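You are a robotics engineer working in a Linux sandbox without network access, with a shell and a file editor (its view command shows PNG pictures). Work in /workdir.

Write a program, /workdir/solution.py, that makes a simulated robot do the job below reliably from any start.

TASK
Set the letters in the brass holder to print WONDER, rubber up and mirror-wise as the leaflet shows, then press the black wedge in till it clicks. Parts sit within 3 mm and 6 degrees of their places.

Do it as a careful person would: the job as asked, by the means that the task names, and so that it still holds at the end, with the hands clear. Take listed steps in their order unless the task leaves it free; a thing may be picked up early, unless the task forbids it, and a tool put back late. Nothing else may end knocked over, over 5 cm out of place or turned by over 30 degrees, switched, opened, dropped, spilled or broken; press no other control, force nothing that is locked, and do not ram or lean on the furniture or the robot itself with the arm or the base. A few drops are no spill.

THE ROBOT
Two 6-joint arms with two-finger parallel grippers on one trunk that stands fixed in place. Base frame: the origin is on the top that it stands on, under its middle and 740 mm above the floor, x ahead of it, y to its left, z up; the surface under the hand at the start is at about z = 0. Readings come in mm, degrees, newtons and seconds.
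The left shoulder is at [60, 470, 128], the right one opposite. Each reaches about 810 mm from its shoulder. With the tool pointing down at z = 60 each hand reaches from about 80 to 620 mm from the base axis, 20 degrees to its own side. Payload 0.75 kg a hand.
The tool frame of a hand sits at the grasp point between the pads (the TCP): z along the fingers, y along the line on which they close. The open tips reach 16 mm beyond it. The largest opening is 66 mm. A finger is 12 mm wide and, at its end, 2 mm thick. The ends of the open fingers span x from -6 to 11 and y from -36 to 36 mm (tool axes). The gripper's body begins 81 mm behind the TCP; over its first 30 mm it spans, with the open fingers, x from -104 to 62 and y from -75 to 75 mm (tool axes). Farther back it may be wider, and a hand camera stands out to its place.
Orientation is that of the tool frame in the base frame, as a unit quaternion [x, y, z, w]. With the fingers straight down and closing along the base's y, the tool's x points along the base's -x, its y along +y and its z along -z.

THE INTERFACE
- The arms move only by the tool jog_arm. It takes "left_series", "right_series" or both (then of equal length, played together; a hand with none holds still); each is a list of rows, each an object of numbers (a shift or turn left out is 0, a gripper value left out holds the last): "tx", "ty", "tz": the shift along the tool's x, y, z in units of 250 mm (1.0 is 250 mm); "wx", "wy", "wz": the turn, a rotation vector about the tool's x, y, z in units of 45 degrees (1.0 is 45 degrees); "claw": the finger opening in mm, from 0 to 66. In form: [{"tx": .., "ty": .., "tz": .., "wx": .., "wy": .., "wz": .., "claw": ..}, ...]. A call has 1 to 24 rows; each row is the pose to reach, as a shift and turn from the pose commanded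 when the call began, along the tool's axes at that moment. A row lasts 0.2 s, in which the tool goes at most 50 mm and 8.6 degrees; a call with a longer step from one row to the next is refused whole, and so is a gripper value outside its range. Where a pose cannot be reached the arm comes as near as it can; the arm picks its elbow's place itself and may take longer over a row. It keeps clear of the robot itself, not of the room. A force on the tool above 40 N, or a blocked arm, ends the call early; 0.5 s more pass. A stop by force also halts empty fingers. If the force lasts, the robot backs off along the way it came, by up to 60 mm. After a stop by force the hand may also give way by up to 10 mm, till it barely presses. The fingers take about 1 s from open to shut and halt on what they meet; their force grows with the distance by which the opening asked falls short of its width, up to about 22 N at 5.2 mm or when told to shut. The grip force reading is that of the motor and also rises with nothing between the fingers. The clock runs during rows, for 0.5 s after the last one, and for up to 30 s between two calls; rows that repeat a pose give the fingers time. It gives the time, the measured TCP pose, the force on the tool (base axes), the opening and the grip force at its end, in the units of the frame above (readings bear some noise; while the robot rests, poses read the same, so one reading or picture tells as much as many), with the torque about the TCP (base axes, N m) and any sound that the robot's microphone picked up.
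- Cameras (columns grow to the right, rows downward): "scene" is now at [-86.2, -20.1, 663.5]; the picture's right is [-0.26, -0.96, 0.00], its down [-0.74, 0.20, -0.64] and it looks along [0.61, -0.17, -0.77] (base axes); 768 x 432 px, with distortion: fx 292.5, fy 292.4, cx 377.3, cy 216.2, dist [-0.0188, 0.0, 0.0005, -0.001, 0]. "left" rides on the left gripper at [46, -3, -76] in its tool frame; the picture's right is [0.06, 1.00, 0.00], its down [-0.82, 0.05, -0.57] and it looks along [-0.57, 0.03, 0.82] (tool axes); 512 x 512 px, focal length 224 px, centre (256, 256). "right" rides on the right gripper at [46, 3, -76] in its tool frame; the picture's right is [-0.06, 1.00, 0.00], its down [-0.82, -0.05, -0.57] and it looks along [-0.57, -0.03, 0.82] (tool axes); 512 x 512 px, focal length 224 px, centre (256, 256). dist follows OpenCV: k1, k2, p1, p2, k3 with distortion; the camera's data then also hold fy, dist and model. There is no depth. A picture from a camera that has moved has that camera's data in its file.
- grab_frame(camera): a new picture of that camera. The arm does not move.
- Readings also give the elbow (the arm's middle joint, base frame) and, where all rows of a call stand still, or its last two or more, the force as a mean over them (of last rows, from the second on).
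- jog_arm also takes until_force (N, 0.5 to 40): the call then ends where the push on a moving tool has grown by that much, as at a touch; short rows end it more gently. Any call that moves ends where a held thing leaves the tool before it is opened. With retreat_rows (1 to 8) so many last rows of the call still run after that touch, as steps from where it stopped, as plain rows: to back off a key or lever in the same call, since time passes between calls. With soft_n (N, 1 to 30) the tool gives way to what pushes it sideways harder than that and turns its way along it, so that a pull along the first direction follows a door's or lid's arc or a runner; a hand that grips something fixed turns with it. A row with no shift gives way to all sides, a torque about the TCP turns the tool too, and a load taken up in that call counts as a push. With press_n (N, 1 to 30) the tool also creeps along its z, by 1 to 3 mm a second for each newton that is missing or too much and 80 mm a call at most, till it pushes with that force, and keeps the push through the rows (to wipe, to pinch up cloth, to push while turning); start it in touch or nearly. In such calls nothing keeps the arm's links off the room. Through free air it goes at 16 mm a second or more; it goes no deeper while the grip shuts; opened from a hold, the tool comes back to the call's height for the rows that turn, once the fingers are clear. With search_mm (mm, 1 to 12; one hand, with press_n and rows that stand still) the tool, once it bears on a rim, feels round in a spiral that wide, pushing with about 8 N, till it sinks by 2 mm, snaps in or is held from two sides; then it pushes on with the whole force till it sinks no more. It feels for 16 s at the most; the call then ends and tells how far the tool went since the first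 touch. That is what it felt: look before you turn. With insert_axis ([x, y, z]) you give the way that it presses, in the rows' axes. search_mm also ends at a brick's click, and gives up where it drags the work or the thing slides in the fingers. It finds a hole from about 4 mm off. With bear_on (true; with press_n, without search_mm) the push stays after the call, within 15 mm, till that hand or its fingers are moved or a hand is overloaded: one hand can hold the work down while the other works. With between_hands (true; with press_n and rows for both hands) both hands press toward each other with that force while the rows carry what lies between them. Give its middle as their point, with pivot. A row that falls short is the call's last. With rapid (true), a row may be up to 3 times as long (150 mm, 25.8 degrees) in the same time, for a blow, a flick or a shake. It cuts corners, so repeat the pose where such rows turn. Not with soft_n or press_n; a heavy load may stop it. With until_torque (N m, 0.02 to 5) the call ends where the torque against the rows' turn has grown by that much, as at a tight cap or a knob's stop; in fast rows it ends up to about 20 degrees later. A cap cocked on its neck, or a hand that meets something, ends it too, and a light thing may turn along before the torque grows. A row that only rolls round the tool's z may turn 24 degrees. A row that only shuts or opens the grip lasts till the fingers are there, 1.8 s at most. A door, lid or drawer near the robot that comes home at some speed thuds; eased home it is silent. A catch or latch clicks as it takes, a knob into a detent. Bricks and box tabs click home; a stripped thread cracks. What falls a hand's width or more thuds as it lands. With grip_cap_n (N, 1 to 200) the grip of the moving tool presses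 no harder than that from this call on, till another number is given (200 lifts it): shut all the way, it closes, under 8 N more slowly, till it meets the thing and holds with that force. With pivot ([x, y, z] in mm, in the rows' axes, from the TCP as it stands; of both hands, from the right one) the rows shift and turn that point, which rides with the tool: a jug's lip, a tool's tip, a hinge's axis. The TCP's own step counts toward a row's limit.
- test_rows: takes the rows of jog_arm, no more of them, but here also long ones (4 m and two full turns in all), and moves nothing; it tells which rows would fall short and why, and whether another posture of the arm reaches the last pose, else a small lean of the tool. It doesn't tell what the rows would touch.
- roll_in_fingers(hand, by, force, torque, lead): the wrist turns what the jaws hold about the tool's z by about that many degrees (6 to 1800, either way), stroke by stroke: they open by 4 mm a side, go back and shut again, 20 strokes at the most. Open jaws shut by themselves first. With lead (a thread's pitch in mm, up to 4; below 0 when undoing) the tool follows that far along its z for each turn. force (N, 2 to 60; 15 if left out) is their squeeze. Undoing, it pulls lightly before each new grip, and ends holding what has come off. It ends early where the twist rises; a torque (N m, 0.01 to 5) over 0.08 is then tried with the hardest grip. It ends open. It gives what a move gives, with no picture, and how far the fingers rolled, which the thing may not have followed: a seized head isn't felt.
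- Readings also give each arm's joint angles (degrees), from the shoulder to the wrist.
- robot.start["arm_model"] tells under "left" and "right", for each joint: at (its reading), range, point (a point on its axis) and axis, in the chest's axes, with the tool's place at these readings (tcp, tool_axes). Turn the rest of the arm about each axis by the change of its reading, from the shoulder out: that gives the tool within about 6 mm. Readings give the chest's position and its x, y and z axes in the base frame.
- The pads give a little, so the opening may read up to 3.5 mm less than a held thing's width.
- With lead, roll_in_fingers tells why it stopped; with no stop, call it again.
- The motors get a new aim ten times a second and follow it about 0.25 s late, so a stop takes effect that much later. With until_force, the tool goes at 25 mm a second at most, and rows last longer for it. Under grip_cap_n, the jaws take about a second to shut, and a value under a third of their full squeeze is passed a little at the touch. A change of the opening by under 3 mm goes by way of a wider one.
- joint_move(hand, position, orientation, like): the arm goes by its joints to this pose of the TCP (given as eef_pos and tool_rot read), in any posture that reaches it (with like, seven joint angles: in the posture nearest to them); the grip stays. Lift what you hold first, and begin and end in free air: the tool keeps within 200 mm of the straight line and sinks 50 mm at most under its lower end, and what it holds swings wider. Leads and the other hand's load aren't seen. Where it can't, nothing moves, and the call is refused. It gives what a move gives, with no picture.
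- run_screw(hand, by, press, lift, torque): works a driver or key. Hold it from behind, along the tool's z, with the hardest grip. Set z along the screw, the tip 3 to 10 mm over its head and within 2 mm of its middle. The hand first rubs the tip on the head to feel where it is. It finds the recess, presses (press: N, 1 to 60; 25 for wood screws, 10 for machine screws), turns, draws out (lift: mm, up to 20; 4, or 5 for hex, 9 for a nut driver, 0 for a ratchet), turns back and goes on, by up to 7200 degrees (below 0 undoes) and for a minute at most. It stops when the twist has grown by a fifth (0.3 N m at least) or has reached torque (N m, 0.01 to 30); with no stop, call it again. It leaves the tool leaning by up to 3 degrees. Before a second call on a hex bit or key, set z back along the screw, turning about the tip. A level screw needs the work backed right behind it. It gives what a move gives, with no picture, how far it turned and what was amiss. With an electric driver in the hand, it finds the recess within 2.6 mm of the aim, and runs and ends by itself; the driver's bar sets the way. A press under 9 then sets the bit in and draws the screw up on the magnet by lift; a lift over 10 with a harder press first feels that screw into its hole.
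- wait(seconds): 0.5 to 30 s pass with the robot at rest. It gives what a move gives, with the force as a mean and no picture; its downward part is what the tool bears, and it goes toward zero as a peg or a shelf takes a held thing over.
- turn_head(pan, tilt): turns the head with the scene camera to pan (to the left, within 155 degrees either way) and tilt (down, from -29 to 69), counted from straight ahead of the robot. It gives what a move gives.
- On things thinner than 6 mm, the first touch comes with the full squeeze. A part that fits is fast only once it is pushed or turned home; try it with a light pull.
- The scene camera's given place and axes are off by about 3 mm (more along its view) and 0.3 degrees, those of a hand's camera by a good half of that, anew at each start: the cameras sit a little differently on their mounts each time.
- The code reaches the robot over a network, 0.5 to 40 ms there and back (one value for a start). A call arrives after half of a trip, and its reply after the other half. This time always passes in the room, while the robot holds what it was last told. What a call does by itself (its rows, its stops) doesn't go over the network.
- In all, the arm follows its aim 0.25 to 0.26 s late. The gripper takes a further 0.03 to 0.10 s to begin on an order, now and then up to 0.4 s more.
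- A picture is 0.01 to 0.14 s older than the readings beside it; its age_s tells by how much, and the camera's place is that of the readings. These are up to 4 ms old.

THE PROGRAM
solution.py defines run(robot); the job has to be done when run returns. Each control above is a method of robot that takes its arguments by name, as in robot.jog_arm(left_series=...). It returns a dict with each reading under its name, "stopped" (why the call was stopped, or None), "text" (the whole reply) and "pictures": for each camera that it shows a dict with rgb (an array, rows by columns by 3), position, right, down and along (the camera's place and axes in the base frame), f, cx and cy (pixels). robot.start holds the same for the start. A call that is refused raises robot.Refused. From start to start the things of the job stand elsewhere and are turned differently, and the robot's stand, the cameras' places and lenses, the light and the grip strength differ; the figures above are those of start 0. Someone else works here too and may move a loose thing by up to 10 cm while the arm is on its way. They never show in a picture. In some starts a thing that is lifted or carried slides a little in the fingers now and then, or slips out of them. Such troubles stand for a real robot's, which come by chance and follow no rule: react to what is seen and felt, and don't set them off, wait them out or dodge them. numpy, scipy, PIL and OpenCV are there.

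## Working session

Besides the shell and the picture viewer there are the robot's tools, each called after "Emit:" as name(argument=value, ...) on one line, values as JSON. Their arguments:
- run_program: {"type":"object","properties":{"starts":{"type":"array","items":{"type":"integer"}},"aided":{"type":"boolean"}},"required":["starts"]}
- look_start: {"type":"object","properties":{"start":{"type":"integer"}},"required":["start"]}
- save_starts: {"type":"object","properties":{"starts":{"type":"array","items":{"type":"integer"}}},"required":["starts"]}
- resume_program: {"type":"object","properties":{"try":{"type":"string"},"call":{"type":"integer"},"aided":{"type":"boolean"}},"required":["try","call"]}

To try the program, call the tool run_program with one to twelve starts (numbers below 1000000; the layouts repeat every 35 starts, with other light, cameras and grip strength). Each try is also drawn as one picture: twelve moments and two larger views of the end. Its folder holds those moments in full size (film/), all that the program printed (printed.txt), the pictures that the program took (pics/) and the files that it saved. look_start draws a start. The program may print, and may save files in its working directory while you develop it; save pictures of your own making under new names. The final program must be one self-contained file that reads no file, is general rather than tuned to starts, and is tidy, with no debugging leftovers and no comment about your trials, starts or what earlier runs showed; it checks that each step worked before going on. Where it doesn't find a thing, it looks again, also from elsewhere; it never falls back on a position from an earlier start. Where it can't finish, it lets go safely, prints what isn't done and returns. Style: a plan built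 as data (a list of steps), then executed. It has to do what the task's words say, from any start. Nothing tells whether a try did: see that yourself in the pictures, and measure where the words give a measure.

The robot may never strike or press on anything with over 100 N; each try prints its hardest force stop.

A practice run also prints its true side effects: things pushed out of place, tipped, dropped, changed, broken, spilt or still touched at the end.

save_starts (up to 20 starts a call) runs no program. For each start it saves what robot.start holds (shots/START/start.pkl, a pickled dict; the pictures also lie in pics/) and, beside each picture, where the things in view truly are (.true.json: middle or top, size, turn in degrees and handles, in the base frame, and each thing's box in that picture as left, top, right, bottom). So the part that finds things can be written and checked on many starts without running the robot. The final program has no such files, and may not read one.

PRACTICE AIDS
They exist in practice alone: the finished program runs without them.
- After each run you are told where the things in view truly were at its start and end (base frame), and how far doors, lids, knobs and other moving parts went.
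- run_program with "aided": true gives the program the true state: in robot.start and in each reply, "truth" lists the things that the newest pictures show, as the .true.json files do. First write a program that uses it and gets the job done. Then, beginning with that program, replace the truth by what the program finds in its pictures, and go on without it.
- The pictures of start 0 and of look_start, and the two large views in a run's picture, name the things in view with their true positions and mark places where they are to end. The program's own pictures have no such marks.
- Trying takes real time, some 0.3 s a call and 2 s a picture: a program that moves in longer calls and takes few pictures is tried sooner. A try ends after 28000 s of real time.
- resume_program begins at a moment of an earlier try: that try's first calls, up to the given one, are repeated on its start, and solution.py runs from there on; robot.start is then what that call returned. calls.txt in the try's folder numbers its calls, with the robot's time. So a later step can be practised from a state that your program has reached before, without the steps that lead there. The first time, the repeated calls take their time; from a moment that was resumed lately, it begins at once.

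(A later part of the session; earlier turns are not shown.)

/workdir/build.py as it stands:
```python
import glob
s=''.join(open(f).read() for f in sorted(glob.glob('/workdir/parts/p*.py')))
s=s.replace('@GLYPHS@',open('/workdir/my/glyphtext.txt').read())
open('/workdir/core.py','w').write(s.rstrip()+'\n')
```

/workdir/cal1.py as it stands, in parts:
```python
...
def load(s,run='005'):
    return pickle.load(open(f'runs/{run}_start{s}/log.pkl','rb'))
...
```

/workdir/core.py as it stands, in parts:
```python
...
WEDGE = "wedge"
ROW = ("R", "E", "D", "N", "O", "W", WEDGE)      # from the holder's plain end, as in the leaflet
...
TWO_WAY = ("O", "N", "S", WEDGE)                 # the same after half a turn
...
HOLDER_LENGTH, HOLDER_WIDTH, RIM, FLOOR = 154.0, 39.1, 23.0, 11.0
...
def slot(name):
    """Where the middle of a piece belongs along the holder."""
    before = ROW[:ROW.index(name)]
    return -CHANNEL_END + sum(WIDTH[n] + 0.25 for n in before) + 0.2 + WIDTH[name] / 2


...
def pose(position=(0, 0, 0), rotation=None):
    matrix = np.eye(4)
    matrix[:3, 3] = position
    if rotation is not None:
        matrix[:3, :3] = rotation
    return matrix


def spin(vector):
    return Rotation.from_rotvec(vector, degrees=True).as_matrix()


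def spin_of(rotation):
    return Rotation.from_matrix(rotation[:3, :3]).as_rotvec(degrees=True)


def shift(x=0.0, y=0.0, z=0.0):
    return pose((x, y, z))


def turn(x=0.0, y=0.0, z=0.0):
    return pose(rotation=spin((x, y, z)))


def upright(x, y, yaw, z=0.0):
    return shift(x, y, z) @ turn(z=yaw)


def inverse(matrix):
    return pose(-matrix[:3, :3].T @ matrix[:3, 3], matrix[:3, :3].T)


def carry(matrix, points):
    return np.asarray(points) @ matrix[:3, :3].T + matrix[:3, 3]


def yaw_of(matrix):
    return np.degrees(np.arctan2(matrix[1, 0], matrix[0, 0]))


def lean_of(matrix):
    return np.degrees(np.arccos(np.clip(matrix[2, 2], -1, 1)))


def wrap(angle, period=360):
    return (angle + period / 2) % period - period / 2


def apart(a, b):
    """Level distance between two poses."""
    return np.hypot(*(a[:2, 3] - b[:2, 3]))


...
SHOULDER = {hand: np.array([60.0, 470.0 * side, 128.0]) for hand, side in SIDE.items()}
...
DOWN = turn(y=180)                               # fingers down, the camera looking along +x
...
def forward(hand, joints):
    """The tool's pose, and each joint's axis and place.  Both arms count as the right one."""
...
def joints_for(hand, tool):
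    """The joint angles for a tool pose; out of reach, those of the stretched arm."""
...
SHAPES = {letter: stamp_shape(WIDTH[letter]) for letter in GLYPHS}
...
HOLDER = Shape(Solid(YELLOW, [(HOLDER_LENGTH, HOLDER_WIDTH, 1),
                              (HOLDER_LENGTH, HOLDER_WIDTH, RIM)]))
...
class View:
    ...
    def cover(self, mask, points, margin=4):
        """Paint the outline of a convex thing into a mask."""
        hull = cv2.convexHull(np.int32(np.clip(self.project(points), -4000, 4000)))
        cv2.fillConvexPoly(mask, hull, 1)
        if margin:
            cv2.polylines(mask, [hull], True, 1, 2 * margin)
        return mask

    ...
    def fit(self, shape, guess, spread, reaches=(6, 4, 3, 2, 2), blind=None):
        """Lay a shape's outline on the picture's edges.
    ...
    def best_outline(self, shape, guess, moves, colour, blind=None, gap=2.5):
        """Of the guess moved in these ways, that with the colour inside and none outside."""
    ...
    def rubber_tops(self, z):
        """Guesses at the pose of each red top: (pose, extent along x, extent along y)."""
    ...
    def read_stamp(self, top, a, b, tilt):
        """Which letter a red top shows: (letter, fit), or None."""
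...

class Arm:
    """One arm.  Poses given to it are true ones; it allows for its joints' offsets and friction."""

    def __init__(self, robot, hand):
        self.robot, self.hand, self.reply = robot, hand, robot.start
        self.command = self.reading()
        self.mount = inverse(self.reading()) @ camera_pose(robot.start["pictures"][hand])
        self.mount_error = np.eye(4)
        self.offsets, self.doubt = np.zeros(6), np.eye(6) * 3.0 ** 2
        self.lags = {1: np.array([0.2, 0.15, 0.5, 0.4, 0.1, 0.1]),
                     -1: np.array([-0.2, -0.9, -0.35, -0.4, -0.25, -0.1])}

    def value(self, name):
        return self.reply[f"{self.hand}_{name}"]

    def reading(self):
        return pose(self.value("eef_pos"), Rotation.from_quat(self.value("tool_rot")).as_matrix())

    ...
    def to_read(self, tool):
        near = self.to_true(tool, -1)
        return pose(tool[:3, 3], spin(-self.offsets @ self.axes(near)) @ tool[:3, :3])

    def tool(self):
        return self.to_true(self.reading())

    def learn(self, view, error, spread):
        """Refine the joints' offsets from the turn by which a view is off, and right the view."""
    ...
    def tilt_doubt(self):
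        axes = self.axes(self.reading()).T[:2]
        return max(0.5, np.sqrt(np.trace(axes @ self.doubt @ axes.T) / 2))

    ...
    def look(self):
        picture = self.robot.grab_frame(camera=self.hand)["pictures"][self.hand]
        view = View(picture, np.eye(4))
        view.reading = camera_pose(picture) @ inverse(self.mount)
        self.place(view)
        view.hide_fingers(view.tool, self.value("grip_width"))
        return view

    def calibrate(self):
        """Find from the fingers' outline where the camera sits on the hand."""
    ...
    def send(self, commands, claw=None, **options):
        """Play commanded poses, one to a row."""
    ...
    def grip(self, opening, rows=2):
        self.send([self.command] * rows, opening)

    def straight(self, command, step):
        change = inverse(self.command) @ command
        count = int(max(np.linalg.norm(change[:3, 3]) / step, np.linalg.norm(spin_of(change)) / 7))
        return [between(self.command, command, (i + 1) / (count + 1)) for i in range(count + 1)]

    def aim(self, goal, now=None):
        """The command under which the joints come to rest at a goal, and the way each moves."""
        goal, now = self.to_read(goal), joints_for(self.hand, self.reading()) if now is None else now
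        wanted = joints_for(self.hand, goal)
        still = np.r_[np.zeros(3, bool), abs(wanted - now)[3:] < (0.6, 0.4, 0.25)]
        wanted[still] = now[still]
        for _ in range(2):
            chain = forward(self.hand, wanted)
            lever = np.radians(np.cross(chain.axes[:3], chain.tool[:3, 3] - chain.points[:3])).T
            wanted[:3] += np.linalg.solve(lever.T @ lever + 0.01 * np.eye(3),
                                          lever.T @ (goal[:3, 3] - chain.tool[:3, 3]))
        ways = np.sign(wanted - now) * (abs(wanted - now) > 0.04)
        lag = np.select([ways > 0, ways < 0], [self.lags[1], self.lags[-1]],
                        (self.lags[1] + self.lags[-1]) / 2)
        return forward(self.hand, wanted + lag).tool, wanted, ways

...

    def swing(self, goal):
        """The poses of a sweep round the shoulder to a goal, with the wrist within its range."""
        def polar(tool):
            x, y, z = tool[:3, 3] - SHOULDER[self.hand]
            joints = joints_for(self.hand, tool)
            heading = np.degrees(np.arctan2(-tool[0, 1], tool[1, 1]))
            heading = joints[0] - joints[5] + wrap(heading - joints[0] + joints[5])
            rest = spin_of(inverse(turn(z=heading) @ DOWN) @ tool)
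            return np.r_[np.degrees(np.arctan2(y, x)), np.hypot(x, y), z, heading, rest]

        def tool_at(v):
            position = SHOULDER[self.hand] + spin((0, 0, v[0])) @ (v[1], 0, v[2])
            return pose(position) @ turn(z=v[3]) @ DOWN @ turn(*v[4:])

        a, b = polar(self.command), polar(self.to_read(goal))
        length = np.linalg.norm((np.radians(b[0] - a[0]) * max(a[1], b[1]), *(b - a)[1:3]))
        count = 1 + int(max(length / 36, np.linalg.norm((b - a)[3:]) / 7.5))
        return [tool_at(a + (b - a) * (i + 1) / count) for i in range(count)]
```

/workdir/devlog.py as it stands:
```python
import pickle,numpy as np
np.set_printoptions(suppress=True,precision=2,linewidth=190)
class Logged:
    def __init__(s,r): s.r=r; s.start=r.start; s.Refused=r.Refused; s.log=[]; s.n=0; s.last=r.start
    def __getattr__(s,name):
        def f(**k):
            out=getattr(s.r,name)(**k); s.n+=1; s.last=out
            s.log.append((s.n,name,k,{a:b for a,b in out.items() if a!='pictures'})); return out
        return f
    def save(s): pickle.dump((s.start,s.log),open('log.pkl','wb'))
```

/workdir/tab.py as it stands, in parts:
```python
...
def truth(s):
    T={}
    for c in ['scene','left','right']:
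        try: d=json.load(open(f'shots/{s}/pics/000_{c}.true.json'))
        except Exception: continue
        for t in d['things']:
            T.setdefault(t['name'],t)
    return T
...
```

```bash
cd /workdir && cat > g4.py <<'E'
import pickle,numpy as np,sys
from core import *
np.set_printoptions(suppress=True,precision=2,linewidth=190,floatmode='fixed',sign=' ')
start,log=pickle.load(open(sys.argv[1],'rb'))
def rd(e): return pose(e['right_eef_pos'],Rotation.from_quat(e['right_tool_rot']).as_matrix())
cmd=rd(start); pq=joints_for('right',cmd); pc=pq
for n,name,k,e in log:
    if name=='jog_arm':
        r=k['right_series'][-1]
        cmd=cmd@pose(np.array([r['tx'],r['ty'],r['tz']])*250,spin(np.array([r['wx'],r['wy'],r['wz']])*45))
    c=joints_for('right',cmd); q=joints_for('right',rd(e))
    j=np.delete(e['right_joint angles'],2)
    Rz=spin((0,0,-q[0]))
    if int(sys.argv[2])<=n<=int(sys.argv[3]): print(n,name[0],'dc',(c-pc)[[0,1,2,4]],'c-q',(c-q)[[0,1,2,4]],'c-j',(c-j)[[0,1,2,4]],'dx',Rz@(cmd-rd(e))[:3,3],'F',Rz@e['right_force'])
    pc,pq=c,q
E
python3 g4.py runs/008_start4/log.pkl 2 52
```

```text
2 j dc [ 20.08  53.45 -56.73   3.28] c-q [ 0.27 -0.10  0.21 -0.42] c-j [ 0.33 -0.08  0.19 -0.40] dx [ 0.71  3.20 -0.20] F [-5.48 -0.15 -0.60]
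3 w dc [ 0.00  0.00  0.00  0.00] c-q [ 0.28 -0.21  0.38 -0.48] c-j [ 0.33 -0.28  0.49 -0.60] dx [ 0.29  3.24 -0.00] F [-5.58  0.28 -1.10]
4 w dc [ 0.00  0.00  0.00  0.00] c-q [ 0.27 -0.24  0.42 -0.49] c-j [ 0.33 -0.28  0.49 -0.60] dx [ 0.21  3.18 -0.00] F [-4.43 -0.32 -1.30]
5 j dc [ 0.00 -4.00  0.00 -0.00] c-q [ 0.30 -2.17  1.05 -0.98] c-j [ 0.33 -2.18  1.09 -1.10] dx [-0.64  3.67 14.70] F [ 0.72 -0.70 -1.00]
6 w dc [ 0.00  0.00  0.00  0.00] c-q [ 0.29 -2.07  1.07 -1.10] c-j [ 0.33 -2.18  1.29 -1.30] dx [-0.29  3.57 13.70] F [ 0.60 -0.41 -1.50]
7 w dc [ 0.00  0.00  0.00  0.00] c-q [ 0.33 -2.04  1.10 -1.10] c-j [ 0.33 -2.18  1.29 -1.30] dx [-0.44  3.58 13.20] F [-0.14 -0.77 -0.90]
8 j dc [ 0.00  4.00  0.00 -0.00] c-q [ 0.32  0.26  0.28 -0.28] c-j [ 0.33  0.22  0.39 -0.40] dx [-0.17  3.78 -3.90] F [ 1.30 -0.61  1.30]
9 w dc [ 0.00  0.00  0.00  0.00] c-q [ 0.28  0.26  0.13 -0.13] c-j [ 0.33  0.12  0.29 -0.30] dx [-0.12  3.42 -3.10] F [ 0.18  0.41  0.30]
10 w dc [ 0.00  0.00  0.00  0.00] c-q [ 0.29  0.28  0.04 -0.06] c-j [ 0.33  0.12  0.29 -0.30] dx [-0.05  3.48 -2.80] F [ 0.99 -0.09  2.20]
11 j dc [-0.00 -0.40 -0.00  0.00] c-q [ 0.27 -0.28  0.02 -0.20] c-j [ 0.33 -0.28 -0.01 -0.20] dx [ 0.69  3.36  2.52] F [ 1.78 -0.73  0.30]
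12 j dc [ 0.00 -0.40  0.00  0.00] c-q [ 0.28 -0.61  0.00 -0.42] c-j [ 0.23 -0.68  0.09 -0.50] dx [ 1.57  3.50  5.64] F [-3.61  0.11 -1.30]
13 j dc [-0.00 -0.40  0.00  0.00] c-q [ 0.26 -1.06  0.32 -0.36] c-j [ 0.23 -1.08  0.29 -0.40] dx [ 0.27  3.27  8.16] F [ 3.20 -0.71 -0.10]
14 j dc [-0.00 -0.40 -0.00  0.00] c-q [ 0.26 -1.47  0.48 -0.51] c-j [ 0.23 -1.48  0.49 -0.50] dx [  0.22   3.20  11.18] F [-0.92  0.01 -0.20]
15 j dc [ 0.00 -0.40  0.00 -0.00] c-q [ 0.26 -1.69  0.31 -0.20] c-j [ 0.23 -1.78  0.39 -0.30] dx [-0.27  3.18 14.10] F [ 6.47  0.07  0.70]
16 j dc [ 0.00 -0.40  0.00  0.00] c-q [ 0.23 -2.01  0.29 -0.25] c-j [ 0.23 -2.08  0.39 -0.40] dx [-0.03  2.87 17.22] F [ 3.47 -0.10 -0.50]
17 j dc [ 0.00 -0.40  0.00  0.00] c-q [ 0.14 -2.00  0.55 -0.51] c-j [ 0.13 -1.98  0.49 -0.40] dx [-0.19  2.24 15.74] F [ 4.11 -0.87  1.10]
18 j dc [ 0.00 -0.40  0.00  0.00] c-q [ 0.05 -2.26  0.76 -0.77] c-j [ 0.03 -2.28  0.79 -0.80] dx [-0.10  1.59 17.06] F [ 0.70 -0.07 -2.10]
19 j dc [ 0.00  0.40  0.00 -0.00] c-q [ 0.02 -1.88  0.76 -0.52] c-j [ 0.03 -1.78  0.59 -0.40] dx [-0.96  1.60 13.44] F [ 5.65 -0.38  0.50]
20 j dc [-0.00  0.40  0.00  0.00] c-q [ 0.02 -1.32  0.50 -0.58] c-j [ 0.03 -1.38  0.59 -0.60] dx [ 0.23  1.64  9.62] F [-2.26  0.85 -1.40]
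21 j dc [ 0.00  0.40 -0.00  0.00] c-q [ 0.03 -0.78  0.32 -0.04] c-j [ 0.03 -0.98  0.59 -0.30] dx [-0.97  1.54  5.60] F [ 3.87 -0.43  1.70]
22 j dc [-0.00  0.40  0.00  0.00] c-q [ 0.02 -0.50  0.51 -0.28] c-j [ 0.03 -0.58  0.59 -0.30] dx [-0.84  1.53  1.98] F [ 1.28  0.02  1.60]
23 j dc [ 0.00  0.40  0.00  0.00] c-q [-0.01 -0.20  0.50 -0.41] c-j [ 0.03 -0.28  0.59 -0.40] dx [-0.35  1.05 -0.74] F [-2.52 -0.40 -0.70]
24 j dc [ 0.00  0.40  0.00 -0.00] c-q [ 0.00 -0.09  0.59 -0.22] c-j [ 0.03 -0.08  0.49 -0.20] dx [-1.40  1.14 -2.26] F [ 0.62  0.51  0.90]
25 j dc [ 0.00  0.40  0.00  0.00] c-q [ 0.03 -0.26  0.54 -0.42] c-j [ 0.03 -0.28  0.49 -0.50] dx [-0.50  1.05 -0.38] F [-3.05  0.07  0.30]
26 j dc [-0.00  0.40  0.00  0.00] c-q [ 0.02 -0.25  0.38 -0.36] c-j [ 0.03 -0.38  0.49 -0.50] dx [-0.11  1.08  0.30] F [-3.07 -0.21 -0.70]
27 w dc [ 0.00  0.00  0.00  0.00] c-q [ 0.05 -0.37  0.55 -0.49] c-j [ 0.03 -0.38  0.59 -0.50] dx [-0.25  1.09  0.60] F [-2.73  0.47 -0.20]
28 j dc [ 0.00 -0.00 -4.00 -0.00] c-q [ 0.05 -0.64  0.34 -0.77] c-j [ 0.03 -0.58  0.19 -0.70] dx [ 1.49  0.77  4.42] F [-3.49  0.61  0.40]
29 w dc [ 0.00  0.00  0.00  0.00] c-q [ 0.01 -0.62  0.35 -0.71] c-j [ 0.03 -0.58  0.29 -0.70] dx [ 1.27  0.72  4.12] F [-3.82 -0.57 -0.90]
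30 w dc [ 0.00  0.00  0.00  0.00] c-q [ 0.02 -0.66  0.45 -0.77] c-j [ 0.03 -0.58  0.29 -0.70] dx [ 1.13  0.74  4.02] F [-3.96 -0.55 -0.70]
31 j dc [-0.00 -0.00  4.00  0.00] c-q [ 0.01 -0.58  1.25 -0.65] c-j [ 0.03 -0.58  1.29 -0.70] dx [-2.21  0.63 -1.10] F [ 2.84  0.80  0.60]
32 w dc [ 0.00  0.00  0.00  0.00] c-q [ 0.02 -0.57  1.02 -0.59] c-j [ 0.03 -0.58  1.09 -0.60] dx [-1.56  0.78 -0.00] F [ 1.92  0.03  1.10]
33 w dc [ 0.00  0.00  0.00  0.00] c-q [ 0.02 -0.57  0.97 -0.54] c-j [ 0.03 -0.58  0.99 -0.60] dx [-1.56  0.78  0.30] F [ 0.64  0.01  1.00]
34 j dc [ 0.00  0.00 -0.40 -0.00] c-q [ 0.05 -0.62  0.70 -0.72] c-j [ 0.03 -0.68  0.69 -0.70] dx [ 0.08  0.77  2.10] F [-5.48  0.65 -1.30]
35 j dc [ 0.00 -0.00 -0.40  0.00] c-q [ 0.03 -0.91  1.00 -0.70] c-j [ 0.03 -0.88  0.99 -0.80] dx [-1.00  1.37  3.30] F [ 0.86  0.06  0.40]
36 j dc [ 0.00  0.00 -0.40 -0.00] c-q [ 0.01 -0.87  0.72 -0.77] c-j [ 0.03 -0.98  0.79 -0.80] dx [ 0.26  1.46  4.42] F [-4.34 -0.09 -1.70]
37 j dc [-0.00  0.00 -0.40 -0.00] c-q [ 0.01 -0.87  0.76 -0.65] c-j [ 0.03 -0.98  0.89 -0.80] dx [-0.33  1.58  4.15] F [-1.04 -0.47 -0.50]
38 j dc [ 0.00  0.00 -0.40  0.00] c-q [ 0.01 -0.92  0.94 -0.86] c-j [ 0.03 -0.98  0.99 -0.90] dx [-0.24  1.49  3.69] F [-3.06  0.71 -0.20]
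39 j dc [-0.00  0.00 -0.40  0.00] c-q [ 0.04 -0.96  1.42 -1.13] c-j [ 0.03 -0.98  1.49 -1.20] dx [-0.97  1.26  1.63] F [-1.59  0.50 -0.20]
40 j dc [ 0.00 -0.00 -0.40 -0.00] c-q [ 0.03 -1.04  1.16 -0.79] c-j [ 0.03 -0.98  1.09 -0.80] dx [-1.25  1.42  3.69] F [ 2.74  0.46  1.00]
41 j dc [ 0.00  0.00 -0.40 -0.00] c-q [ 0.02 -0.98  1.00 -0.92] c-j [ 0.03 -0.98  0.99 -0.90] dx [-0.22  1.24  4.06] F [-3.64 -0.16 -1.10]
42 j dc [ 0.00 -0.00  0.40 -0.00] c-q [ 0.02 -0.98  1.04 -0.56] c-j [ 0.03 -0.98  1.09 -0.60] dx [-1.62  1.24  3.79] F [ 2.06  0.80  0.40]
43 j dc [ 0.00  0.00  0.40  0.00] c-q [ 0.04 -0.96  0.40 -0.11] c-j [ 0.03 -0.98  0.49 -0.20] dx [-0.89  1.33  6.93] F [ 0.73  0.22  0.10]
44 j dc [ 0.00 -0.00  0.40 -0.00] c-q [ 0.02 -0.96  0.80 -0.50] c-j [ 0.03 -0.98  0.89 -0.60] dx [-0.95  1.56  4.89] F [-0.97  1.01 -0.50]
45 j dc [-0.00  0.00  0.40  0.00] c-q [ 0.02 -0.92  1.11 -0.45] c-j [ 0.03 -0.98  1.29 -0.60] dx [-2.25  1.54  2.85] F [ 1.69 -0.16  0.70]
46 j dc [ 0.00 -0.00  0.40  0.00] c-q [-0.02 -1.03  1.21 -0.61] c-j [ 0.03 -0.98  1.09 -0.50] dx [-2.07  1.60  3.32] F [ 2.55 -0.10  0.40]
47 j dc [ 0.00 -0.00  0.40  0.00] c-q [ 0.04 -0.95  0.72 -0.38] c-j [ 0.03 -0.98  0.79 -0.50] dx [-1.07  1.44  5.10] F [ 4.28 -0.61  1.40]
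48 j dc [ 0.00  0.00  0.40 -0.00] c-q [ 0.05 -0.93  0.67 -0.27] c-j [ 0.03 -0.98  0.79 -0.40] dx [-1.26  1.61  5.20] F [ 3.00  0.15  0.40]
49 j dc [-0.00  0.00  0.40  0.00] c-q [ 0.01 -1.06  0.94 -0.49] c-j [ 0.03 -0.98  0.79 -0.30] dx [-1.43  1.41  5.00] F [ 2.10  0.44  0.60]
50 w dc [ 0.00  0.00  0.00  0.00] c-q [ 0.02 -1.01  0.78 -0.39] c-j [ 0.03 -0.98  0.69 -0.30] dx [-1.21  1.46  5.30] F [ 1.27 -0.12  0.60]
51 j dc [ 0.00  0.00  0.00 -4.00] c-q [ 0.05 -0.99  1.09 -1.63] c-j [ 0.03 -0.98  0.99 -1.60] dx [ 1.93  1.48  3.89] F [-3.35 -0.19 -0.60]
52 w dc [ 0.00  0.00  0.00  0.00] c-q [ 0.06 -0.98  1.20 -1.59] c-j [ 0.03 -0.98  1.19 -1.50] dx [ 1.37  1.53  3.19] F [-3.11 -1.42 -1.20]
```

```bash
cd /workdir && python3 g4.py runs/008_start4/log.pkl 89 135 | sed 's/c-j.*dx/dx/'
```

```text
89 j dc [-20.08 -48.77  70.08 -21.31] c-q [ 0.30 -0.85  0.72 -0.34] dx [-2.61  1.27  0.70] F [ 3.01  0.22 -0.80]
90 w dc [ 0.00  0.00  0.00  0.00] c-q [ 0.38 -0.68  0.52 -0.39] dx [-1.41  1.16  0.80] F [ 3.29  0.30  0.50]
91 w dc [ 0.00  0.00  0.00  0.00] c-q [ 0.37 -0.67  0.50 -0.36] dx [-1.32  1.11  0.90] F [ 1.85  1.01  1.00]
92 j dc [-0.00 -4.00 -0.00  0.00] c-q [ 0.20 -0.77  0.43 -0.21] dx [-1.58  0.67  1.63] F [ 1.79 -0.11 -1.50]
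93 w dc [ 0.00  0.00  0.00  0.00] c-q [ 0.17 -0.76  0.44 -0.23] dx [-1.54  0.54  1.53] F [ 1.81  0.34 -0.90]
94 w dc [ 0.00  0.00  0.00  0.00] c-q [ 0.17 -0.75  0.45 -0.25] dx [-1.54  0.54  1.43] F [ 2.31  0.40 -0.20]
95 j dc [ 0.00  4.00  0.00 -0.00] c-q [ 0.09  0.19  0.45 -0.32] dx [-1.47  0.85 -3.10] F [ 0.32  0.16  1.20]
96 w dc [ 0.00  0.00  0.00  0.00] c-q [ 0.10  0.11  0.37 -0.16] dx [-1.56  0.90 -2.30] F [-0.72 -0.04  0.10]
97 w dc [ 0.00  0.00  0.00  0.00] c-q [ 0.12  0.11  0.35 -0.14] dx [-1.51  0.99 -2.20] F [-0.47  0.39  0.80]
98 j dc [-0.00 -0.40  0.00  0.00] c-q [ 0.11 -0.27  0.33 -0.14] dx [-1.30  0.94 -0.26] F [ 0.40 -0.11  0.50]
99 j dc [ 0.00 -0.40 -0.00 -0.00] c-q [ 0.13 -0.75  0.39 -0.08] dx [-1.71  0.66  1.78] F [ 2.44  1.01 -0.10]
100 j dc [-0.00 -0.40 -0.00  0.00] c-q [ 0.21 -1.02  0.36 -0.03] dx [-1.65  0.79  3.22] F [ 2.27 -0.27 -0.70]
101 j dc [ 0.00 -0.40  0.00  0.00] c-q [ 0.35 -1.04  0.45 -0.10] dx [-1.96  1.13  2.87] F [ 2.44 -0.37 -0.90]
102 j dc [-0.00 -0.40 -0.00 -0.00] c-q [ 0.37 -1.06  0.34 -0.11] dx [-1.31  1.14  3.51] F [ 2.13 -0.30 -0.80]
103 j dc [ 0.00 -0.40  0.00  0.00] c-q [ 0.22 -0.81  0.39 -0.20] dx [-1.32  1.64  2.05] F [ 2.33  0.04 -1.10]
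104 j dc [ 0.00 -0.40 -0.00  0.00] c-q [ 0.27 -0.81  0.38 -0.15] dx [-1.44  1.15  2.09] F [ 1.91 -0.29  0.30]
105 j dc [-0.00 -0.40  0.00  0.00] c-q [ 0.25 -0.94  0.21  0.00] dx [-1.07  0.95  3.54] F [ 2.18 -1.03 -0.30]
106 j dc [ 0.00  0.40 -0.00  0.00] c-q [ 0.20 -0.39  0.03  0.24] dx [-0.96  0.99  1.69] F [ 0.68  0.18 -1.50]
107 j dc [ 0.00  0.40  0.00  0.00] c-q [ 0.25 -0.04  0.09  0.02] dx [-0.55  0.96 -0.25] F [-0.10 -0.17  0.30]
108 j dc [-0.00  0.40 -0.00  0.00] c-q [ 0.27  0.05  0.09 -0.19] dx [ 0.13  1.23 -0.69] F [-1.03  0.02  0.00]
109 j dc [ 0.00  0.40  0.00  0.00] c-q [ 0.33  0.31  0.16  0.03] dx [-1.05  1.30 -2.33] F [ 0.62  0.68  1.10]
110 j dc [-0.00  0.40  0.00 -0.00] c-q [ 0.25  0.23  0.19 -0.03] dx [-1.01  1.11 -2.08] F [-0.75 -0.49  0.60]
111 j dc [ 0.00  0.40  0.00  0.00] c-q [ 0.20  0.10  0.17  0.02] dx [-1.01  1.06 -1.32] F [-0.66  0.26  1.50]
112 j dc [-0.00  0.40  0.00  0.00] c-q [ 0.19  0.10  0.16 -0.04] dx [-0.77  0.86 -1.26] F [-1.93  0.66 -0.20]
113 j dc [-0.00  0.40 -0.00  0.00] c-q [ 0.10  0.18  0.09 -0.05] dx [-0.35  0.78 -1.30] F [-0.98  0.11  0.50]
114 w dc [ 0.00  0.00  0.00  0.00] c-q [ 0.10  0.16  0.11 -0.05] dx [-0.49  0.75 -1.30] F [-2.02 -0.10  0.20]
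115 j dc [-0.00  0.00 -4.00 -0.00] c-q [ 0.11  0.03 -0.37 -0.15] dx [ 2.48  0.81  1.74] F [-1.82 -1.14 -0.90]
116 w dc [ 0.00  0.00  0.00  0.00] c-q [ 0.14  0.05 -0.35 -0.04] dx [ 1.98  0.75  1.54] F [-1.14 -0.38 -0.30]
117 w dc [ 0.00  0.00  0.00  0.00] c-q [ 0.13 -0.06 -0.28  0.00] dx [ 1.49  0.69  1.74] F [-1.13 -0.15 -0.20]
118 j dc [ 0.00 -0.00  4.00  0.00] c-q [ 0.09 -0.02  0.88 -0.17] dx [-4.33  0.90 -4.10] F [ 1.27  0.19  0.20]
119 w dc [ 0.00  0.00  0.00  0.00] c-q [ 0.14  0.01  0.68 -0.22] dx [-3.08  0.86 -3.30] F [ 1.24 -0.26 -0.50]
120 w dc [ 0.00  0.00  0.00  0.00] c-q [ 0.15  0.02  0.65 -0.20] dx [-2.95  0.90 -3.20] F [ 1.21  0.69  1.00]
121 j dc [ 0.00  0.00 -0.40 -0.00] c-q [ 0.14  0.03  0.22 -0.18] dx [-0.61  0.86 -1.19] F [-0.44 -0.56  1.00]
122 j dc [-0.00 -0.00 -0.40  0.00] c-q [ 0.14 -0.09  0.00 -0.35] dx [ 1.22  0.75  0.45] F [-0.03 -1.25 -0.50]
123 j dc [ 0.00  0.00 -0.40  0.00] c-q [ 0.11 -0.07 -0.20 -0.11] dx [ 1.48  0.74  1.29] F [-1.99 -0.23 -1.40]
124 j dc [-0.00  0.00 -0.40  0.00] c-q [ 0.02 -0.07 -0.10 -0.24] dx [ 1.38  0.35  0.85] F [-2.06  0.04 -1.30]
125 j dc [ 0.00 -0.00 -0.40 -0.00] c-q [ 0.03 -0.11 -0.15 -0.29] dx [ 1.83  0.33  1.33] F [-1.53 -0.04 -1.00]
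126 j dc [ 0.00  0.00 -0.40  0.00] c-q [-0.02 -0.10 -0.16 -0.33] dx [ 2.03  0.10  1.32] F [-0.71  0.18 -0.60]
127 j dc [-0.00  0.00 -0.40  0.00] c-q [-0.04 -0.07 -0.31 -0.25] dx [ 2.54  0.03  1.93] F [-2.45  0.16 -0.30]
128 j dc [ 0.00  0.00 -0.40  0.00] c-q [-0.06 -0.08 -0.29 -0.29] dx [ 2.59 -0.02  1.95] F [-1.54 -0.26  0.60]
129 j dc [-0.00  0.00  0.40  0.00] c-q [ 0.02 -0.13  0.19 -0.18] dx [-0.41  0.13 -0.27] F [ 1.23  0.32  0.00]
130 j dc [ 0.00 -0.00  0.40  0.00] c-q [-0.08 -0.09  0.24  0.09] dx [-1.60  0.02 -0.78] F [ 0.58  0.01  0.80]
131 j dc [ 0.00  0.00  0.40  0.00] c-q [-0.00 -0.09  0.51  0.01] dx [-2.79  0.14 -2.07] F [ 0.44  0.55 -0.20]
132 j dc [ 0.00 -0.00  0.40  0.00] c-q [-0.02 -0.05  0.54  0.08] dx [-3.24  0.16 -2.45] F [ 1.02  0.56  0.40]
133 j dc [ 0.00 -0.00  0.40  0.00] c-q [ 0.01 -0.11  0.59 -0.12] dx [-2.80  0.35 -2.31] F [ 0.71  1.21  0.70]
134 j dc [-0.00  0.00  0.40  0.00] c-q [ 0.02 -0.09  0.44 -0.06] dx [-2.21  0.21 -1.65] F [ 1.55  0.48  1.80]
135 j dc [ 0.00 -0.00  0.40 -0.00] c-q [-0.03 -0.03  0.42  0.15] dx [-2.84  0.20 -1.89] F [ 0.30 -0.87  0.60]
```

```bash
cd /workdir && python3 - <<'E'
s=open('parts/p3.py').read()
a=s.index("    def aim(self")
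b=s.index("    def swing(self")
new='''    def aim(self, goal, now):
        """The joint angles for a goal; a heavy joint that is nearly there stays where it is."""
        goal, free = self.to_read(goal), np.ones(6, bool)
        wanted, weight = joints_for(self.hand, goal), np.array([1, 1, 1, 0.7, 0.7, 2.0])
        for group in ([1], [0, 2]):
            free[group] = abs(wanted - now)[group] > NEARLY[group]
            wanted[~free] = now[~free]
            chain = forward(self.hand, wanted)
            levers = np.radians(np.cross(chain.axes, chain.tool[:3, 3] - chain.points))
            miss = np.r_[goal[:3, 3] - chain.tool[:3, 3], spin_of(goal @ inverse(chain.tool))]
            wanted[free] += np.linalg.lstsq((np.c_[levers, chain.axes][free] * weight).T,
                                            miss * weight, rcond=None)[0]
        return wanted, np.sign(wanted - now) * (abs(wanted - now) > 0.1)

    def lead(self, joints, ways):
        """The command that takes the joints to these angles against their friction."""
        points = forward(self.hand, joints).points - SHOULDER[self.hand]
        elbow, wrist = points[[2, 4]] @ spin((0, 0, joints[0]))[:, 0]
        load = (0.8 * elbow + 1.5 * wrist) / 1000
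        lag = ways * np.array([0.15, 1.15 * load, 0.35, 0.25, 0.1, 0.3]) + (0, -load, 0.15, 0, 0, 0)
        lag[[2, 4]] += np.array([-0.4, 0.4]) * lag[1] * np.clip(2 * load - 0.8, 0, 1)
        return forward(self.hand, joints + lag + self.bias).tool

    def joints(self):
        return joints_for(self.hand, self.reading())

    def glide(self, goal, step=12, claw=None):
        """Go straight to a goal through free air, and note how far the joints stay behind."""
        wanted, ways = self.aim(goal, self.joints())
        ahead = self.lead(wanted, ways)
        self.send(self.straight(ahead, step) + [ahead, self.lead(wanted, 0 * ways)][:RELAX], claw)
        self.bias += GAIN * np.clip(wanted - self.joints(), -0.6, 0.6) * (1, 0, 1, 1, 1, 1)

    def settle(self, goal, within=0.8, tries=5, step=12):
        """Glide to a goal again and again till the tool is there; gives the distance left."""
        for attempt in range(tries + 1):
            off = inverse(goal) @ self.tool()
            distance, angles = np.linalg.norm(off[:3, 3]), abs(spin_of(off))
            if attempt == tries or distance < within and (angles < np.array([1.2, 1.2, 0.6]) * within).all():
                return distance
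            self.glide(goal, step)

    def push(self, goals, step=4, claw=None):
        """Go through goals that may lie beyond what the tool meets."""
        rows, start, now = [], self.command, self.joints()
        for goal in goals:
            now, ways = self.aim(goal, now)
            rows += self.straight(self.lead(now, ways), step)
            self.command = rows[-1]
        self.command = start
        self.send(rows, claw)

'''
s=s[:a]+new+s[b:]
a=s.index("        self.lags = {")
b=s.index("    def value(")
s=s[:a]+"        self.bias = np.zeros(6)\n\n"+s[b:]
s=s.replace("class Arm:","NEARLY = np.array([0.12, 0.7, 0.2, 0, 0, 0])\nRELAX, GAIN = 2, 0.6\n\n\nclass Arm:")
open('parts/p3.py','w').write(s)
E
python3 build.py
cat > solution.py <<'E'
import sys; sys.path.insert(0,'/workdir')
from core import *
import core
from devlog import *
def run(robot):
    robot=Logged(robot)
    try: go(robot)
    finally: robot.save()
def go(robot):
    a=Arm(robot,'right')
    a.send(a.swing(upright(300,-330,0,200)@DOWN))
    out=open('res.txt','w')
    for relax,gain in ((2,0.6),(0,0.6),(2,0.3)):
      core.RELAX,core.GAIN=relax,gain
      rng=np.random.default_rng(0)
      for p in ([300,-330,100],[400,-60,100],[200,-230,100]):
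        g=upright(p[0],p[1],20,p[2]+50)@DOWN; a.send(a.swing(g)); a.bias[:]=0
        E=[]
        for i in range(4):
            g=upright(*(p[:2]+rng.uniform(-8,8,2)),20+rng.uniform(-5,5),p[2]+20-20*i)@DOWN@turn(*rng.uniform(-3,3,2),0); o=[]
            for k in range(4):
                a.glide(g); off=inverse(g)@a.tool(); s=spin_of(off); o.append('%.1f,%.1f/%.1f,%.1f'%(np.hypot(*off[:2,3]),off[2,3],np.hypot(*s[:2]),abs(s[2])))
                E.append(np.linalg.norm(off[:3,3]))
            print(relax,gain,'  '.join(o),a.bias,file=out)
        print('   mean',np.reshape(E,(4,4)).mean(0),file=out)
    out.close()
E
```

```text
(no output)
```

Emit:
run_program(starts=[4])

```text
start 4: the program ran to its end; ended at 171 s after 154 calls; force stops 0; side effects: none; picture: runs/009_start4/film.png
truly, at the start (base frame, mm): brass letter holder middle [253.0, -241.0, 12.0], turned 169.0 degrees; letter r stamp middle [452.0, -135.0, 16.0], turned -163.0 degrees; letter e stamp middle [444.0, -234.0, 16.0], turned -78.0 degrees; letter d stamp middle [407.0, -78.0, 16.0], turned 22.0 degrees; letter n stamp middle [318.0, -334.0, 16.0], turned 27.0 degrees; letter o stamp middle [343.0, -109.0, 16.0], turned 58.0 degrees; letter w stamp middle [323.0, 42.0, 16.0], turned -32.0 degrees; locking wedge middle [430.0, -308.0, 14.0], turned -169.0 degrees; shrine column middle [423.0, 395.0, 69.0], turned -90.0 degrees; shrine column middle [423.0, 335.0, 69.0], turned -90.0 degrees; letter s stamp middle [338.0, -410.0, 16.0], turned -90.0 degrees; shrine plinth middle [318.0, 545.0, 10.0], turned -90.0 degrees; column stand middle [423.0, 365.0, 10.0], turned -90.0 degrees; leaflet middle [626.0, 545.0, 133.0], turned -90.0 degrees; shrine roof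 middle [298.0, 320.0, 22.0], turned -90.0 degrees; brass finial middle [413.0, 270.0, 15.0], turned -90.0 degrees
truly, at the end (base frame, mm): brass letter holder middle [253.0, -241.0, 12.0], turned 169.0 degrees; letter r stamp middle [452.0, -135.0, 16.0], turned -163.0 degrees; letter e stamp middle [444.0, -234.0, 16.0], turned -78.0 degrees; letter d stamp middle [407.0, -78.0, 16.0], turned 22.0 degrees; letter n stamp middle [238.0, -356.0, 16.0], turned 21.0 degrees; letter o stamp middle [343.0, -109.0, 16.0], turned 58.0 degrees; letter w stamp middle [323.0, 42.0, 16.0], turned -32.0 degrees; locking wedge middle [430.0, -308.0, 14.0], turned -169.0 degrees; shrine column middle [423.0, 395.0, 69.0], turned -90.0 degrees; letter a stamp middle [268.0, -20.0, 16.0], turned -90.0 degrees; shrine column middle [423.0, 335.0, 69.0], turned -90.0 degrees; shrine plinth middle [318.0, 545.0, 10.0], turned -90.0 degrees; column stand middle [423.0, 365.0, 10.0], turned -90.0 degrees; leaflet middle [626.0, 545.0, 133.0], turned -90.0 degrees; shrine roof middle [298.0, 320.0, 22.0], turned -90.0 degrees; brass finial middle [413.0, 270.0, 15.0], turned -90.0 degrees
```

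```bash
cd /workdir && cat runs/009_start4/res.txt
```

```text
2 0.6 0.4,-1.4/0.1,0.1  1.5,0.8/0.1,0.1  0.6,0.3/0.5,0.5  0.3,0.4/0.4,0.6 [ 0.19  0.    0.01  0.01 -0.08 -0.05]
2 0.6 1.3,-0.7/0.2,0.4  1.2,-0.7/0.7,0.1  0.6,-0.9/0.6,0.1  0.2,-1.0/0.5,0.0 [ 0.    0.   -0.07  0.01  0.07 -0.17]
2 0.6 0.8,-1.1/0.5,0.3  1.2,0.1/0.3,0.0  0.8,0.2/0.4,0.0  0.2,0.1/0.5,0.0 [-0.01  0.    0.09  0.   -0.33 -0.08]
2 0.6 1.0,-1.3/0.3,0.0  1.7,-0.7/1.3,0.0  0.4,-0.7/0.8,0.1  0.4,-0.9/0.6,0.1 [ 0.01  0.    0.03  0.05 -0.24 -0.28]
   mean [1.5  1.53 0.87 0.67]
2 0.6 2.2,2.0/0.4,0.0  0.4,1.0/0.5,0.0  0.4,0.8/0.5,0.0  0.5,-1.1/0.3,0.1 [ 0.02  0.    0.24  0.26 -0.28 -0.14]
2 0.6 1.2,0.3/0.0,0.3  0.5,0.2/0.4,0.2  0.3,0.1/0.3,0.2  0.7,0.5/0.3,0.2 [ 0.05  0.    0.69  0.33 -0.36 -0.11]
2 0.6 2.2,2.2/0.3,0.0  0.9,2.2/0.2,0.0  0.4,-0.7/0.2,0.0  0.3,-0.6/0.2,0.0 [ 0.06  0.    0.09  0.31 -0.14 -0.17]
2 0.6 1.9,2.1/0.2,0.5  0.5,0.2/0.3,0.5  0.5,0.1/0.3,0.0  0.3,0.3/0.3,0.0 [ 0.02  0.   -0.29  0.19  0.29 -0.19]
   mean [2.54 1.14 0.63 0.79]
2 0.6 1.3,-0.5/0.3,0.2  1.3,-0.3/0.5,0.1  0.6,-0.5/0.5,0.2  0.5,-0.7/0.5,0.2 [-0.12  0.   -0.04  0.45 -0.15 -0.51]
2 0.6 0.8,-2.0/0.2,0.2  1.6,0.4/0.4,0.1  1.1,0.3/0.7,0.4  0.4,0.2/0.9,0.1 [-0.14  0.   -0.07  0.56 -0.33 -0.45]
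2 0.6 0.5,-1.3/0.6,0.1  0.6,0.9/0.7,0.4  0.5,-0.5/0.7,0.0  0.5,-0.6/0.7,0.0 [-0.13  0.   -0.26  0.49  0.09 -0.57]
2 0.6 2.4,-1.5/0.2,0.1  0.6,0.5/0.3,0.1  0.6,0.4/0.4,0.0  0.6,0.4/0.6,0.5 [ 0.13  0.   -0.23  0.53  0.05 -0.24]
   mean [1.95 1.21 0.84 0.72]
0 0.6 1.3,-0.3/0.3,0.1  1.1,0.2/0.3,0.1  0.8,0.1/0.4,0.1  0.5,-0.2/0.7,0.0 [-0.04  0.   -0.26 -0.05 -0.1   0.02]
0 0.6 2.0,-1.5/0.1,0.1  0.6,-1.0/0.4,0.1  0.8,-0.3/0.6,0.0  0.8,-0.3/0.6,0.0 [ 0.28  0.   -0.08 -0.1  -0.26  0.28]
0 0.6 1.7,-0.0/0.3,0.2  1.0,-0.2/0.6,0.2  1.0,-0.2/0.6,0.2  1.2,0.2/0.3,0.7 [ 0.18  0.   -0.12 -0.14 -0.15  0.42]
0 0.6 1.0,-1.9/0.3,0.3  0.3,-1.1/0.3,0.2  0.7,0.8/0.6,0.0  0.5,0.8/0.7,0.1 [ 0.16  0.   -0.02 -0.15 -0.32  0.13]
   mean [1.93 1.12 0.95 0.87]
0 0.6 2.9,-0.1/0.2,0.0  2.0,0.7/0.1,0.0  0.6,-0.7/0.4,0.1  0.4,-0.9/0.4,0.1 [ 0.23  0.   -0.37  0.17 -0.09  0.29]
0 0.6 0.8,-0.4/0.2,0.1  1.6,2.8/0.0,0.0  0.7,1.0/0.3,0.1  0.3,0.8/0.4,0.0 [ 0.09  0.   -0.34  0.17  0.17  0.19]
0 0.6 1.4,-0.9/0.2,0.3  0.8,-2.3/0.3,0.0  0.2,-2.3/0.2,0.0  0.7,-2.3/0.4,0.1 [ 0.14  0.    0.24  0.21 -0.45  0.12]
0 0.6 1.5,-0.1/0.1,0.0  0.6,-0.0/0.2,0.2  0.3,0.2/0.1,0.1  0.2,0.2/0.1,0.1 [-0.05  0.    0.22  0.35 -0.35  0.04]
   mean [1.74 2.1  1.2  1.13]
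0 0.6 0.7,-2.0/0.7,0.0  0.2,-0.9/0.2,0.0  2.0,-0.6/0.4,0.5  0.8,-0.5/0.3,0.5 [-0.17  0.    0.2   0.33 -0.16 -0.2 ]
0 0.6 1.5,-0.2/0.0,0.1  0.7,0.3/0.2,0.5  0.5,0.4/0.4,0.1  0.4,0.4/0.5,0.1 [-0.11  0.    0.02  0.28 -0.1  -0.23]
0 0.6 2.9,0.6/0.2,0.1  0.6,1.0/1.1,0.3  0.6,0.8/1.0,0.3  0.3,0.6/1.1,0.1 [ 0.02  0.   -0.29  0.42 -0.06 -0.21]
0 0.6 1.5,-2.5/0.2,0.2  0.1,-0.4/0.5,0.1  0.5,-0.4/0.4,0.6  0.4,-0.4/0.5,0.2 [ 0.04  0.   -0.06  0.57 -0.21 -0.45]
   mean [2.36 0.81 1.09 0.68]
2 0.3 3.2,-1.5/0.1,0.1  1.3,0.5/0.8,0.4  0.8,-0.9/0.4,0.1  0.8,-0.9/0.6,0.1 [ 0.08  0.   -0.23 -0.01 -0.12  0.06]
2 0.3 1.1,-0.0/0.2,0.1  0.5,-0.3/0.3,0.1  0.5,-0.4/0.3,0.1  0.5,-0.8/0.3,0.1 [ 0.15  0.   -0.21  0.01  0.    0.01]
2 0.3 0.9,-1.3/0.2,0.1  1.2,-1.3/0.4,0.2  0.7,0.6/0.2,0.1  0.7,0.4/0.2,0.1 [ 0.09  0.   -0.09  0.04 -0.17  0.08]
2 0.3 0.8,-2.2/0.3,0.1  0.8,-0.3/0.9,0.1  0.8,-0.4/0.9,0.1  1.2,-0.6/0.8,0.2 [ 0.07  0.   -0.09 -0.02 -0.25  0.03]
   mean [2.12 1.15 0.92 1.07]
2 0.3 2.5,1.2/0.3,0.2  1.3,-1.4/0.4,0.0  2.0,-1.4/0.2,0.0  0.5,-1.5/0.3,0.0 [ 0.1   0.    0.07  0.22 -0.09  0.12]
2 0.3 1.1,0.2/0.4,0.2  1.2,0.5/0.7,0.0  0.4,0.7/0.4,0.0  0.4,0.7/0.4,0.0 [ 0.12  0.    0.2   0.24 -0.29  0.1 ]
2 0.3 0.9,0.5/0.3,0.3  0.4,0.4/0.2,0.0  0.4,0.3/0.2,0.0  0.3,0.1/0.2,0.0 [ 0.14  0.    0.12  0.34 -0.18  0.  ]
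2 0.3 1.2,0.9/0.0,0.2  0.7,0.8/0.2,0.2  0.7,1.1/0.4,0.0  0.5,1.1/0.2,0.0 [ 0.12  0.   -0.06  0.25  0.05 -0.  ]
   mean [1.61 1.22 1.24 0.97]
2 0.3 2.7,-0.1/1.0,0.0  1.4,-0.1/0.4,0.1  0.4,-0.3/0.4,0.0  1.0,-0.1/0.4,0.0 [ 0.07  0.   -0.03  0.31 -0.08 -0.04]
2 0.3 1.3,-1.3/0.1,0.2  0.5,-0.7/0.6,0.4  0.4,-0.7/0.6,0.1  0.3,-0.7/0.6,0.2 [ 0.13  0.   -0.04  0.31 -0.08 -0.08]
2 0.3 0.8,-1.7/0.2,0.0  0.5,-0.8/0.2,0.0  0.2,-0.8/0.2,0.0  0.2,-0.7/0.2,0.0 [ 0.11  0.    0.07  0.4  -0.16 -0.13]
2 0.3 1.4,0.3/0.1,0.2  0.6,0.2/0.3,0.2  0.9,0.2/0.3,0.2  0.5,0.1/0.6,0.2 [ 0.15  0.   -0.01  0.51 -0.16 -0.14]
   mean [1.98 0.95 0.75 0.77]
```

```bash
cd /workdir && python3 - <<'E'
s=open('parts/p3.py').read()
s=s.replace("RELAX, GAIN = 2, 0.6\n","").replace("[:RELAX]","").replace("GAIN *","0.5 *")
open('parts/p3.py','w').write(s)
E
python3 build.py; python3 -c "
import json
print(json.load(open('shots/4/pics/000_scene.true.json'))['things'][:2])"
cat >> devlog.py <<'E'
NAMES={c:f'letter {c.lower()} stamp' for c in 'WONDERAS'}; NAMES['wedge']='locking wedge'; NAMES['holder']='brass letter holder'
def true_of(truth,name):
    if isinstance(truth,dict): truth=truth.get('things',truth)
    for t in truth:
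        if t['name']==NAMES[name]: return t
E
cat > exp1.py <<'E'
from core import *
from devlog import *
TIP=np.array([3.0,0,17])
def hold_for(direction,pitch=0,z=16,x=0): return shift(x,0,z)@turn(z=direction)@turn(y=pitch)@DOWN@shift(*-TIP)
def desc(m): return '%s %s'%(m[:3,3],spin_of(m))
class X:
    def __init__(s,robot):
        s.r=robot; s.a=Arm(robot,'right'); s.row={}
    def tp(s,name,truth):
        t=true_of(truth,name); return upright(*t['centre'][:2],t['yaw'])
    def rel(s,name):
        tr=s.r.last.get('truth'); h=true_of(tr,'holder'); t=true_of(tr,name)
        if h and t: print('   TRUE',name,'in holder',carry(inverse(upright(*h['centre'][:2],h['yaw'])),t['centre']),'yaw %.1f tilt %s'%(wrap(t['yaw']-h['yaw']),t['tilt']),'holder',h['centre'],h['yaw'])
    def level(s,view,fit,spread):
        up=fit.pose[:3,2]; err=np.degrees(np.cross(up,(0,0,1)))
        R=fit.pose[:3,:3]
        p=s.a.learn(view,err,R@np.diag(np.square(spread))@R.T)@fit.pose
        return p
    def flat(s,p,z):
        m=carry(p,(0,0,z)); return upright(m[0],m[1],yaw_of(p),m[2]-z)
    def sight(s,name,guess,first):
        a=s.a; v=a.look(); t=a.tilt_doubt()
        if first and name!=WEDGE:
            c=[(apart(top,guess),top,x,y) for top,x,y in v.rubber_tops(0)]
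            c.sort(key=lambda c:c[0]); r=v.read_stamp(*c[0][1:],t); print('read',r and r[0]); guess=r[1].pose
        elif first:
            moves=np.array([upright(guess[0,3]+dx,guess[1,3]+dy,w)@inverse(upright(guess[0,3],guess[1,3],0)) for dx in range(-14,15,2) for dy in range(-14,15,2) for w in (-6,0,6)])
            guess,sc=v.best_outline(SHAPES[name],guess,moves,-v.grey); print('wedge score',sc)
        f=v.fit(SHAPES[name],guess,(t,t,5,3,3,4),(4,3,2,2))
        p=s.flat(s.level(v,f,(1.0,1.0,100)),25)
        print('sight',name,'share %.2f n %d'%f[1:],desc(p),'lean %.1f'%lean_of(f.pose),a.offsets)
        return p
    def inhand(s,name,hold,v):
        f=v.fit(SHAPES[name],v.tool@inverse(hold),(1,6,0.7,3,0.7,3),(6,4,3,2,2))
        new=inverse(f.pose)@v.tool
        print('inhand share %.2f n %d'%f[1:],desc(hold@inverse(new)))
        return new
    def holder(s,guess,name,hold,first):
        a=s.a; v=a.look(); t=a.tilt_doubt(); s.rel(name)
        hold=s.inhand(name,hold,v)
        blind=v.cover(v.blind.copy(),carry(v.tool@inverse(hold),SHAPES[name].corners))
        if first:
            moves=np.array([upright(guess[0,3]+dx,guess[1,3]+dy,w)@inverse(upright(guess[0,3],guess[1,3],0)) for dx in range(-15,16,3) for dy in range(-15,16,3) for w in range(-9,10,3)])
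            guess,sc=v.best_outline(HOLDER,guess,moves,np.clip(v.yellowness,0,0.5),blind,gap=4); print('holder score',sc)
        for n,p in s.row.items(): v.cover(blind,carry(guess@p,SHAPES[n].corners))
        f=v.fit(HOLDER,guess,(0.3*t,t,5,5,5,5),(8,6,4,3,2,2),blind)
        p=s.flat(s.level(v,f,(100,1.0,100)),RIM)
        print('holder share %.2f n %d'%f[1:],desc(p),'lean %.1f'%lean_of(f.pose),'piece in holder',desc(inverse(p)@v.tool@inverse(hold)))
        return p,hold
    def pick(s,name,piece,hold):
        a=s.a
        a.send(a.swing(shift(z=75)@piece@hold),claw=44); a.bias[:]=0
        piece=s.sight(name,piece,True)
        if name in TWO_WAY and (inverse(a.tool())@piece@hold)[0,0]<0: piece=piece@turn(z=180)
        a.settle(shift(z=26)@piece@hold,2.5,2)
        piece=s.sight(name,piece,False)
        print('settle',a.settle(piece@hold,1.3,4))
        a.grip(0,2); print('grip',a.value('grip_width'),a.value('grasp_force'))
        a.glide(shift(z=60)@piece@hold); print('grip',a.value('grip_width'))
        return s.inhand(name,hold,a.look())
    def where(s,tag,H,hold):
        a=s.a; print('  ',tag,desc(inverse(H)@a.tool()@inverse(hold)),'F',H[:3,:3].T@a.value('force'),'w',a.value('grip_width'),[l for l in a.reply['text'].split('\n') if 'sound' in l or 'click' in l])
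    def place(s,name,H,hold):
        a=s.a; x=slot(name); gap=0 if name==WEDGE else 4
        a.send(a.swing(H@shift(x+gap,0,58)@hold)); a.bias[:]=0
        H,hold=s.holder(H,name,hold,True)
        def at(dx,y,z,roll): return H@shift(x+dx,y,z)@turn(x=roll)@hold
        a.settle(at(gap,0,48,0),2,2)
        a.settle(at(gap,3.5,RIM+5,5),2,2)
        H,hold=s.holder(H,name,hold,False)
        print('settle',a.settle(at(gap,3.5,RIM+4,5),1.0,5)); s.where('entry',H,hold)
        a.push([at(gap,3.5,RIM-4,5)],2); s.where('land',H,hold)
        a.push([at(gap,-2.5,RIM-5,5)],1.5); s.where('slide',H,hold)
        a.push([at(gap,-1,RIM-8,0),at(gap,0,FLOOR-2,0)],2); s.where('down',H,hold)
        a.look(); s.rel(name)
        if name!=WEDGE: a.push([at(-2,0,FLOOR-1,0)],2); s.where('close up',H,hold)
        else:
            for d in (5,10,15,20): a.push([at(0,0,FLOOR-d,0)],2); s.where('press',H,hold)
        a.look(); s.rel(name)
        a.command=a.reading() if 0 else a.command
        a.glide(a.tool()); s.where('relax',H,hold)
        a.grip(34,3)
        a.glide(shift(z=55)@a.tool()); a.look(); s.rel(name)
        s.row[name]=shift(x,0,FLOOR)
        return H
def go(robot):
    x=X(robot); a=x.a
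    a.send(a.swing(upright(300,-330,0,200)@DOWN)); print(a.calibrate(),a.mount_error[:3,3])
    robot.turn_head(pan=-20,tilt=62)
    tr=robot.start['truth']; H=x.tp('holder',tr)
    for name in ROW:
        tr=robot.grab_frame(camera='scene')['truth']
        piece=x.tp(name,tr if true_of(tr,name) else robot.start['truth'])
        best=min((0,180),key=lambda d:max(abs(joints_for('right',p@hold_for(d))[5]) for p in (piece,H)))
        print('=====',name,best)
        hold=x.pick(name,piece,hold_for(best))
        H=x.place(name,H,hold)
E
cat > solution.py <<'E'
import sys; sys.path.insert(0,'/workdir')
from devlog import *
import exp1
def run(robot):
    robot=Logged(robot)
    so=sys.stdout; sys.stdout=open('res.txt','w')
    try: exp1.go(robot)
    finally: robot.save(); sys.stdout.close(); sys.stdout=so
E
```

```text
[{'name': 'brass letter holder', 'centre': [253.0, -241.0, 12.0], 'size': [154.0, 39.0, 23.0], 'yaw': 169.0, 'tilt': 0, 'foot_top_z': [0.0, 23.0], 'box': [409, 214, 436, 272]}, {'name': 'letter r stamp', 'centre': [452.0, -135.0, 16.0], 'size': [16.0, 22.0, 31.0], 'yaw': -163.0, 'tilt': 0, 'foot_top_z': [0.0, 31.0], 'box': [356, 188, 366, 201]}]
```

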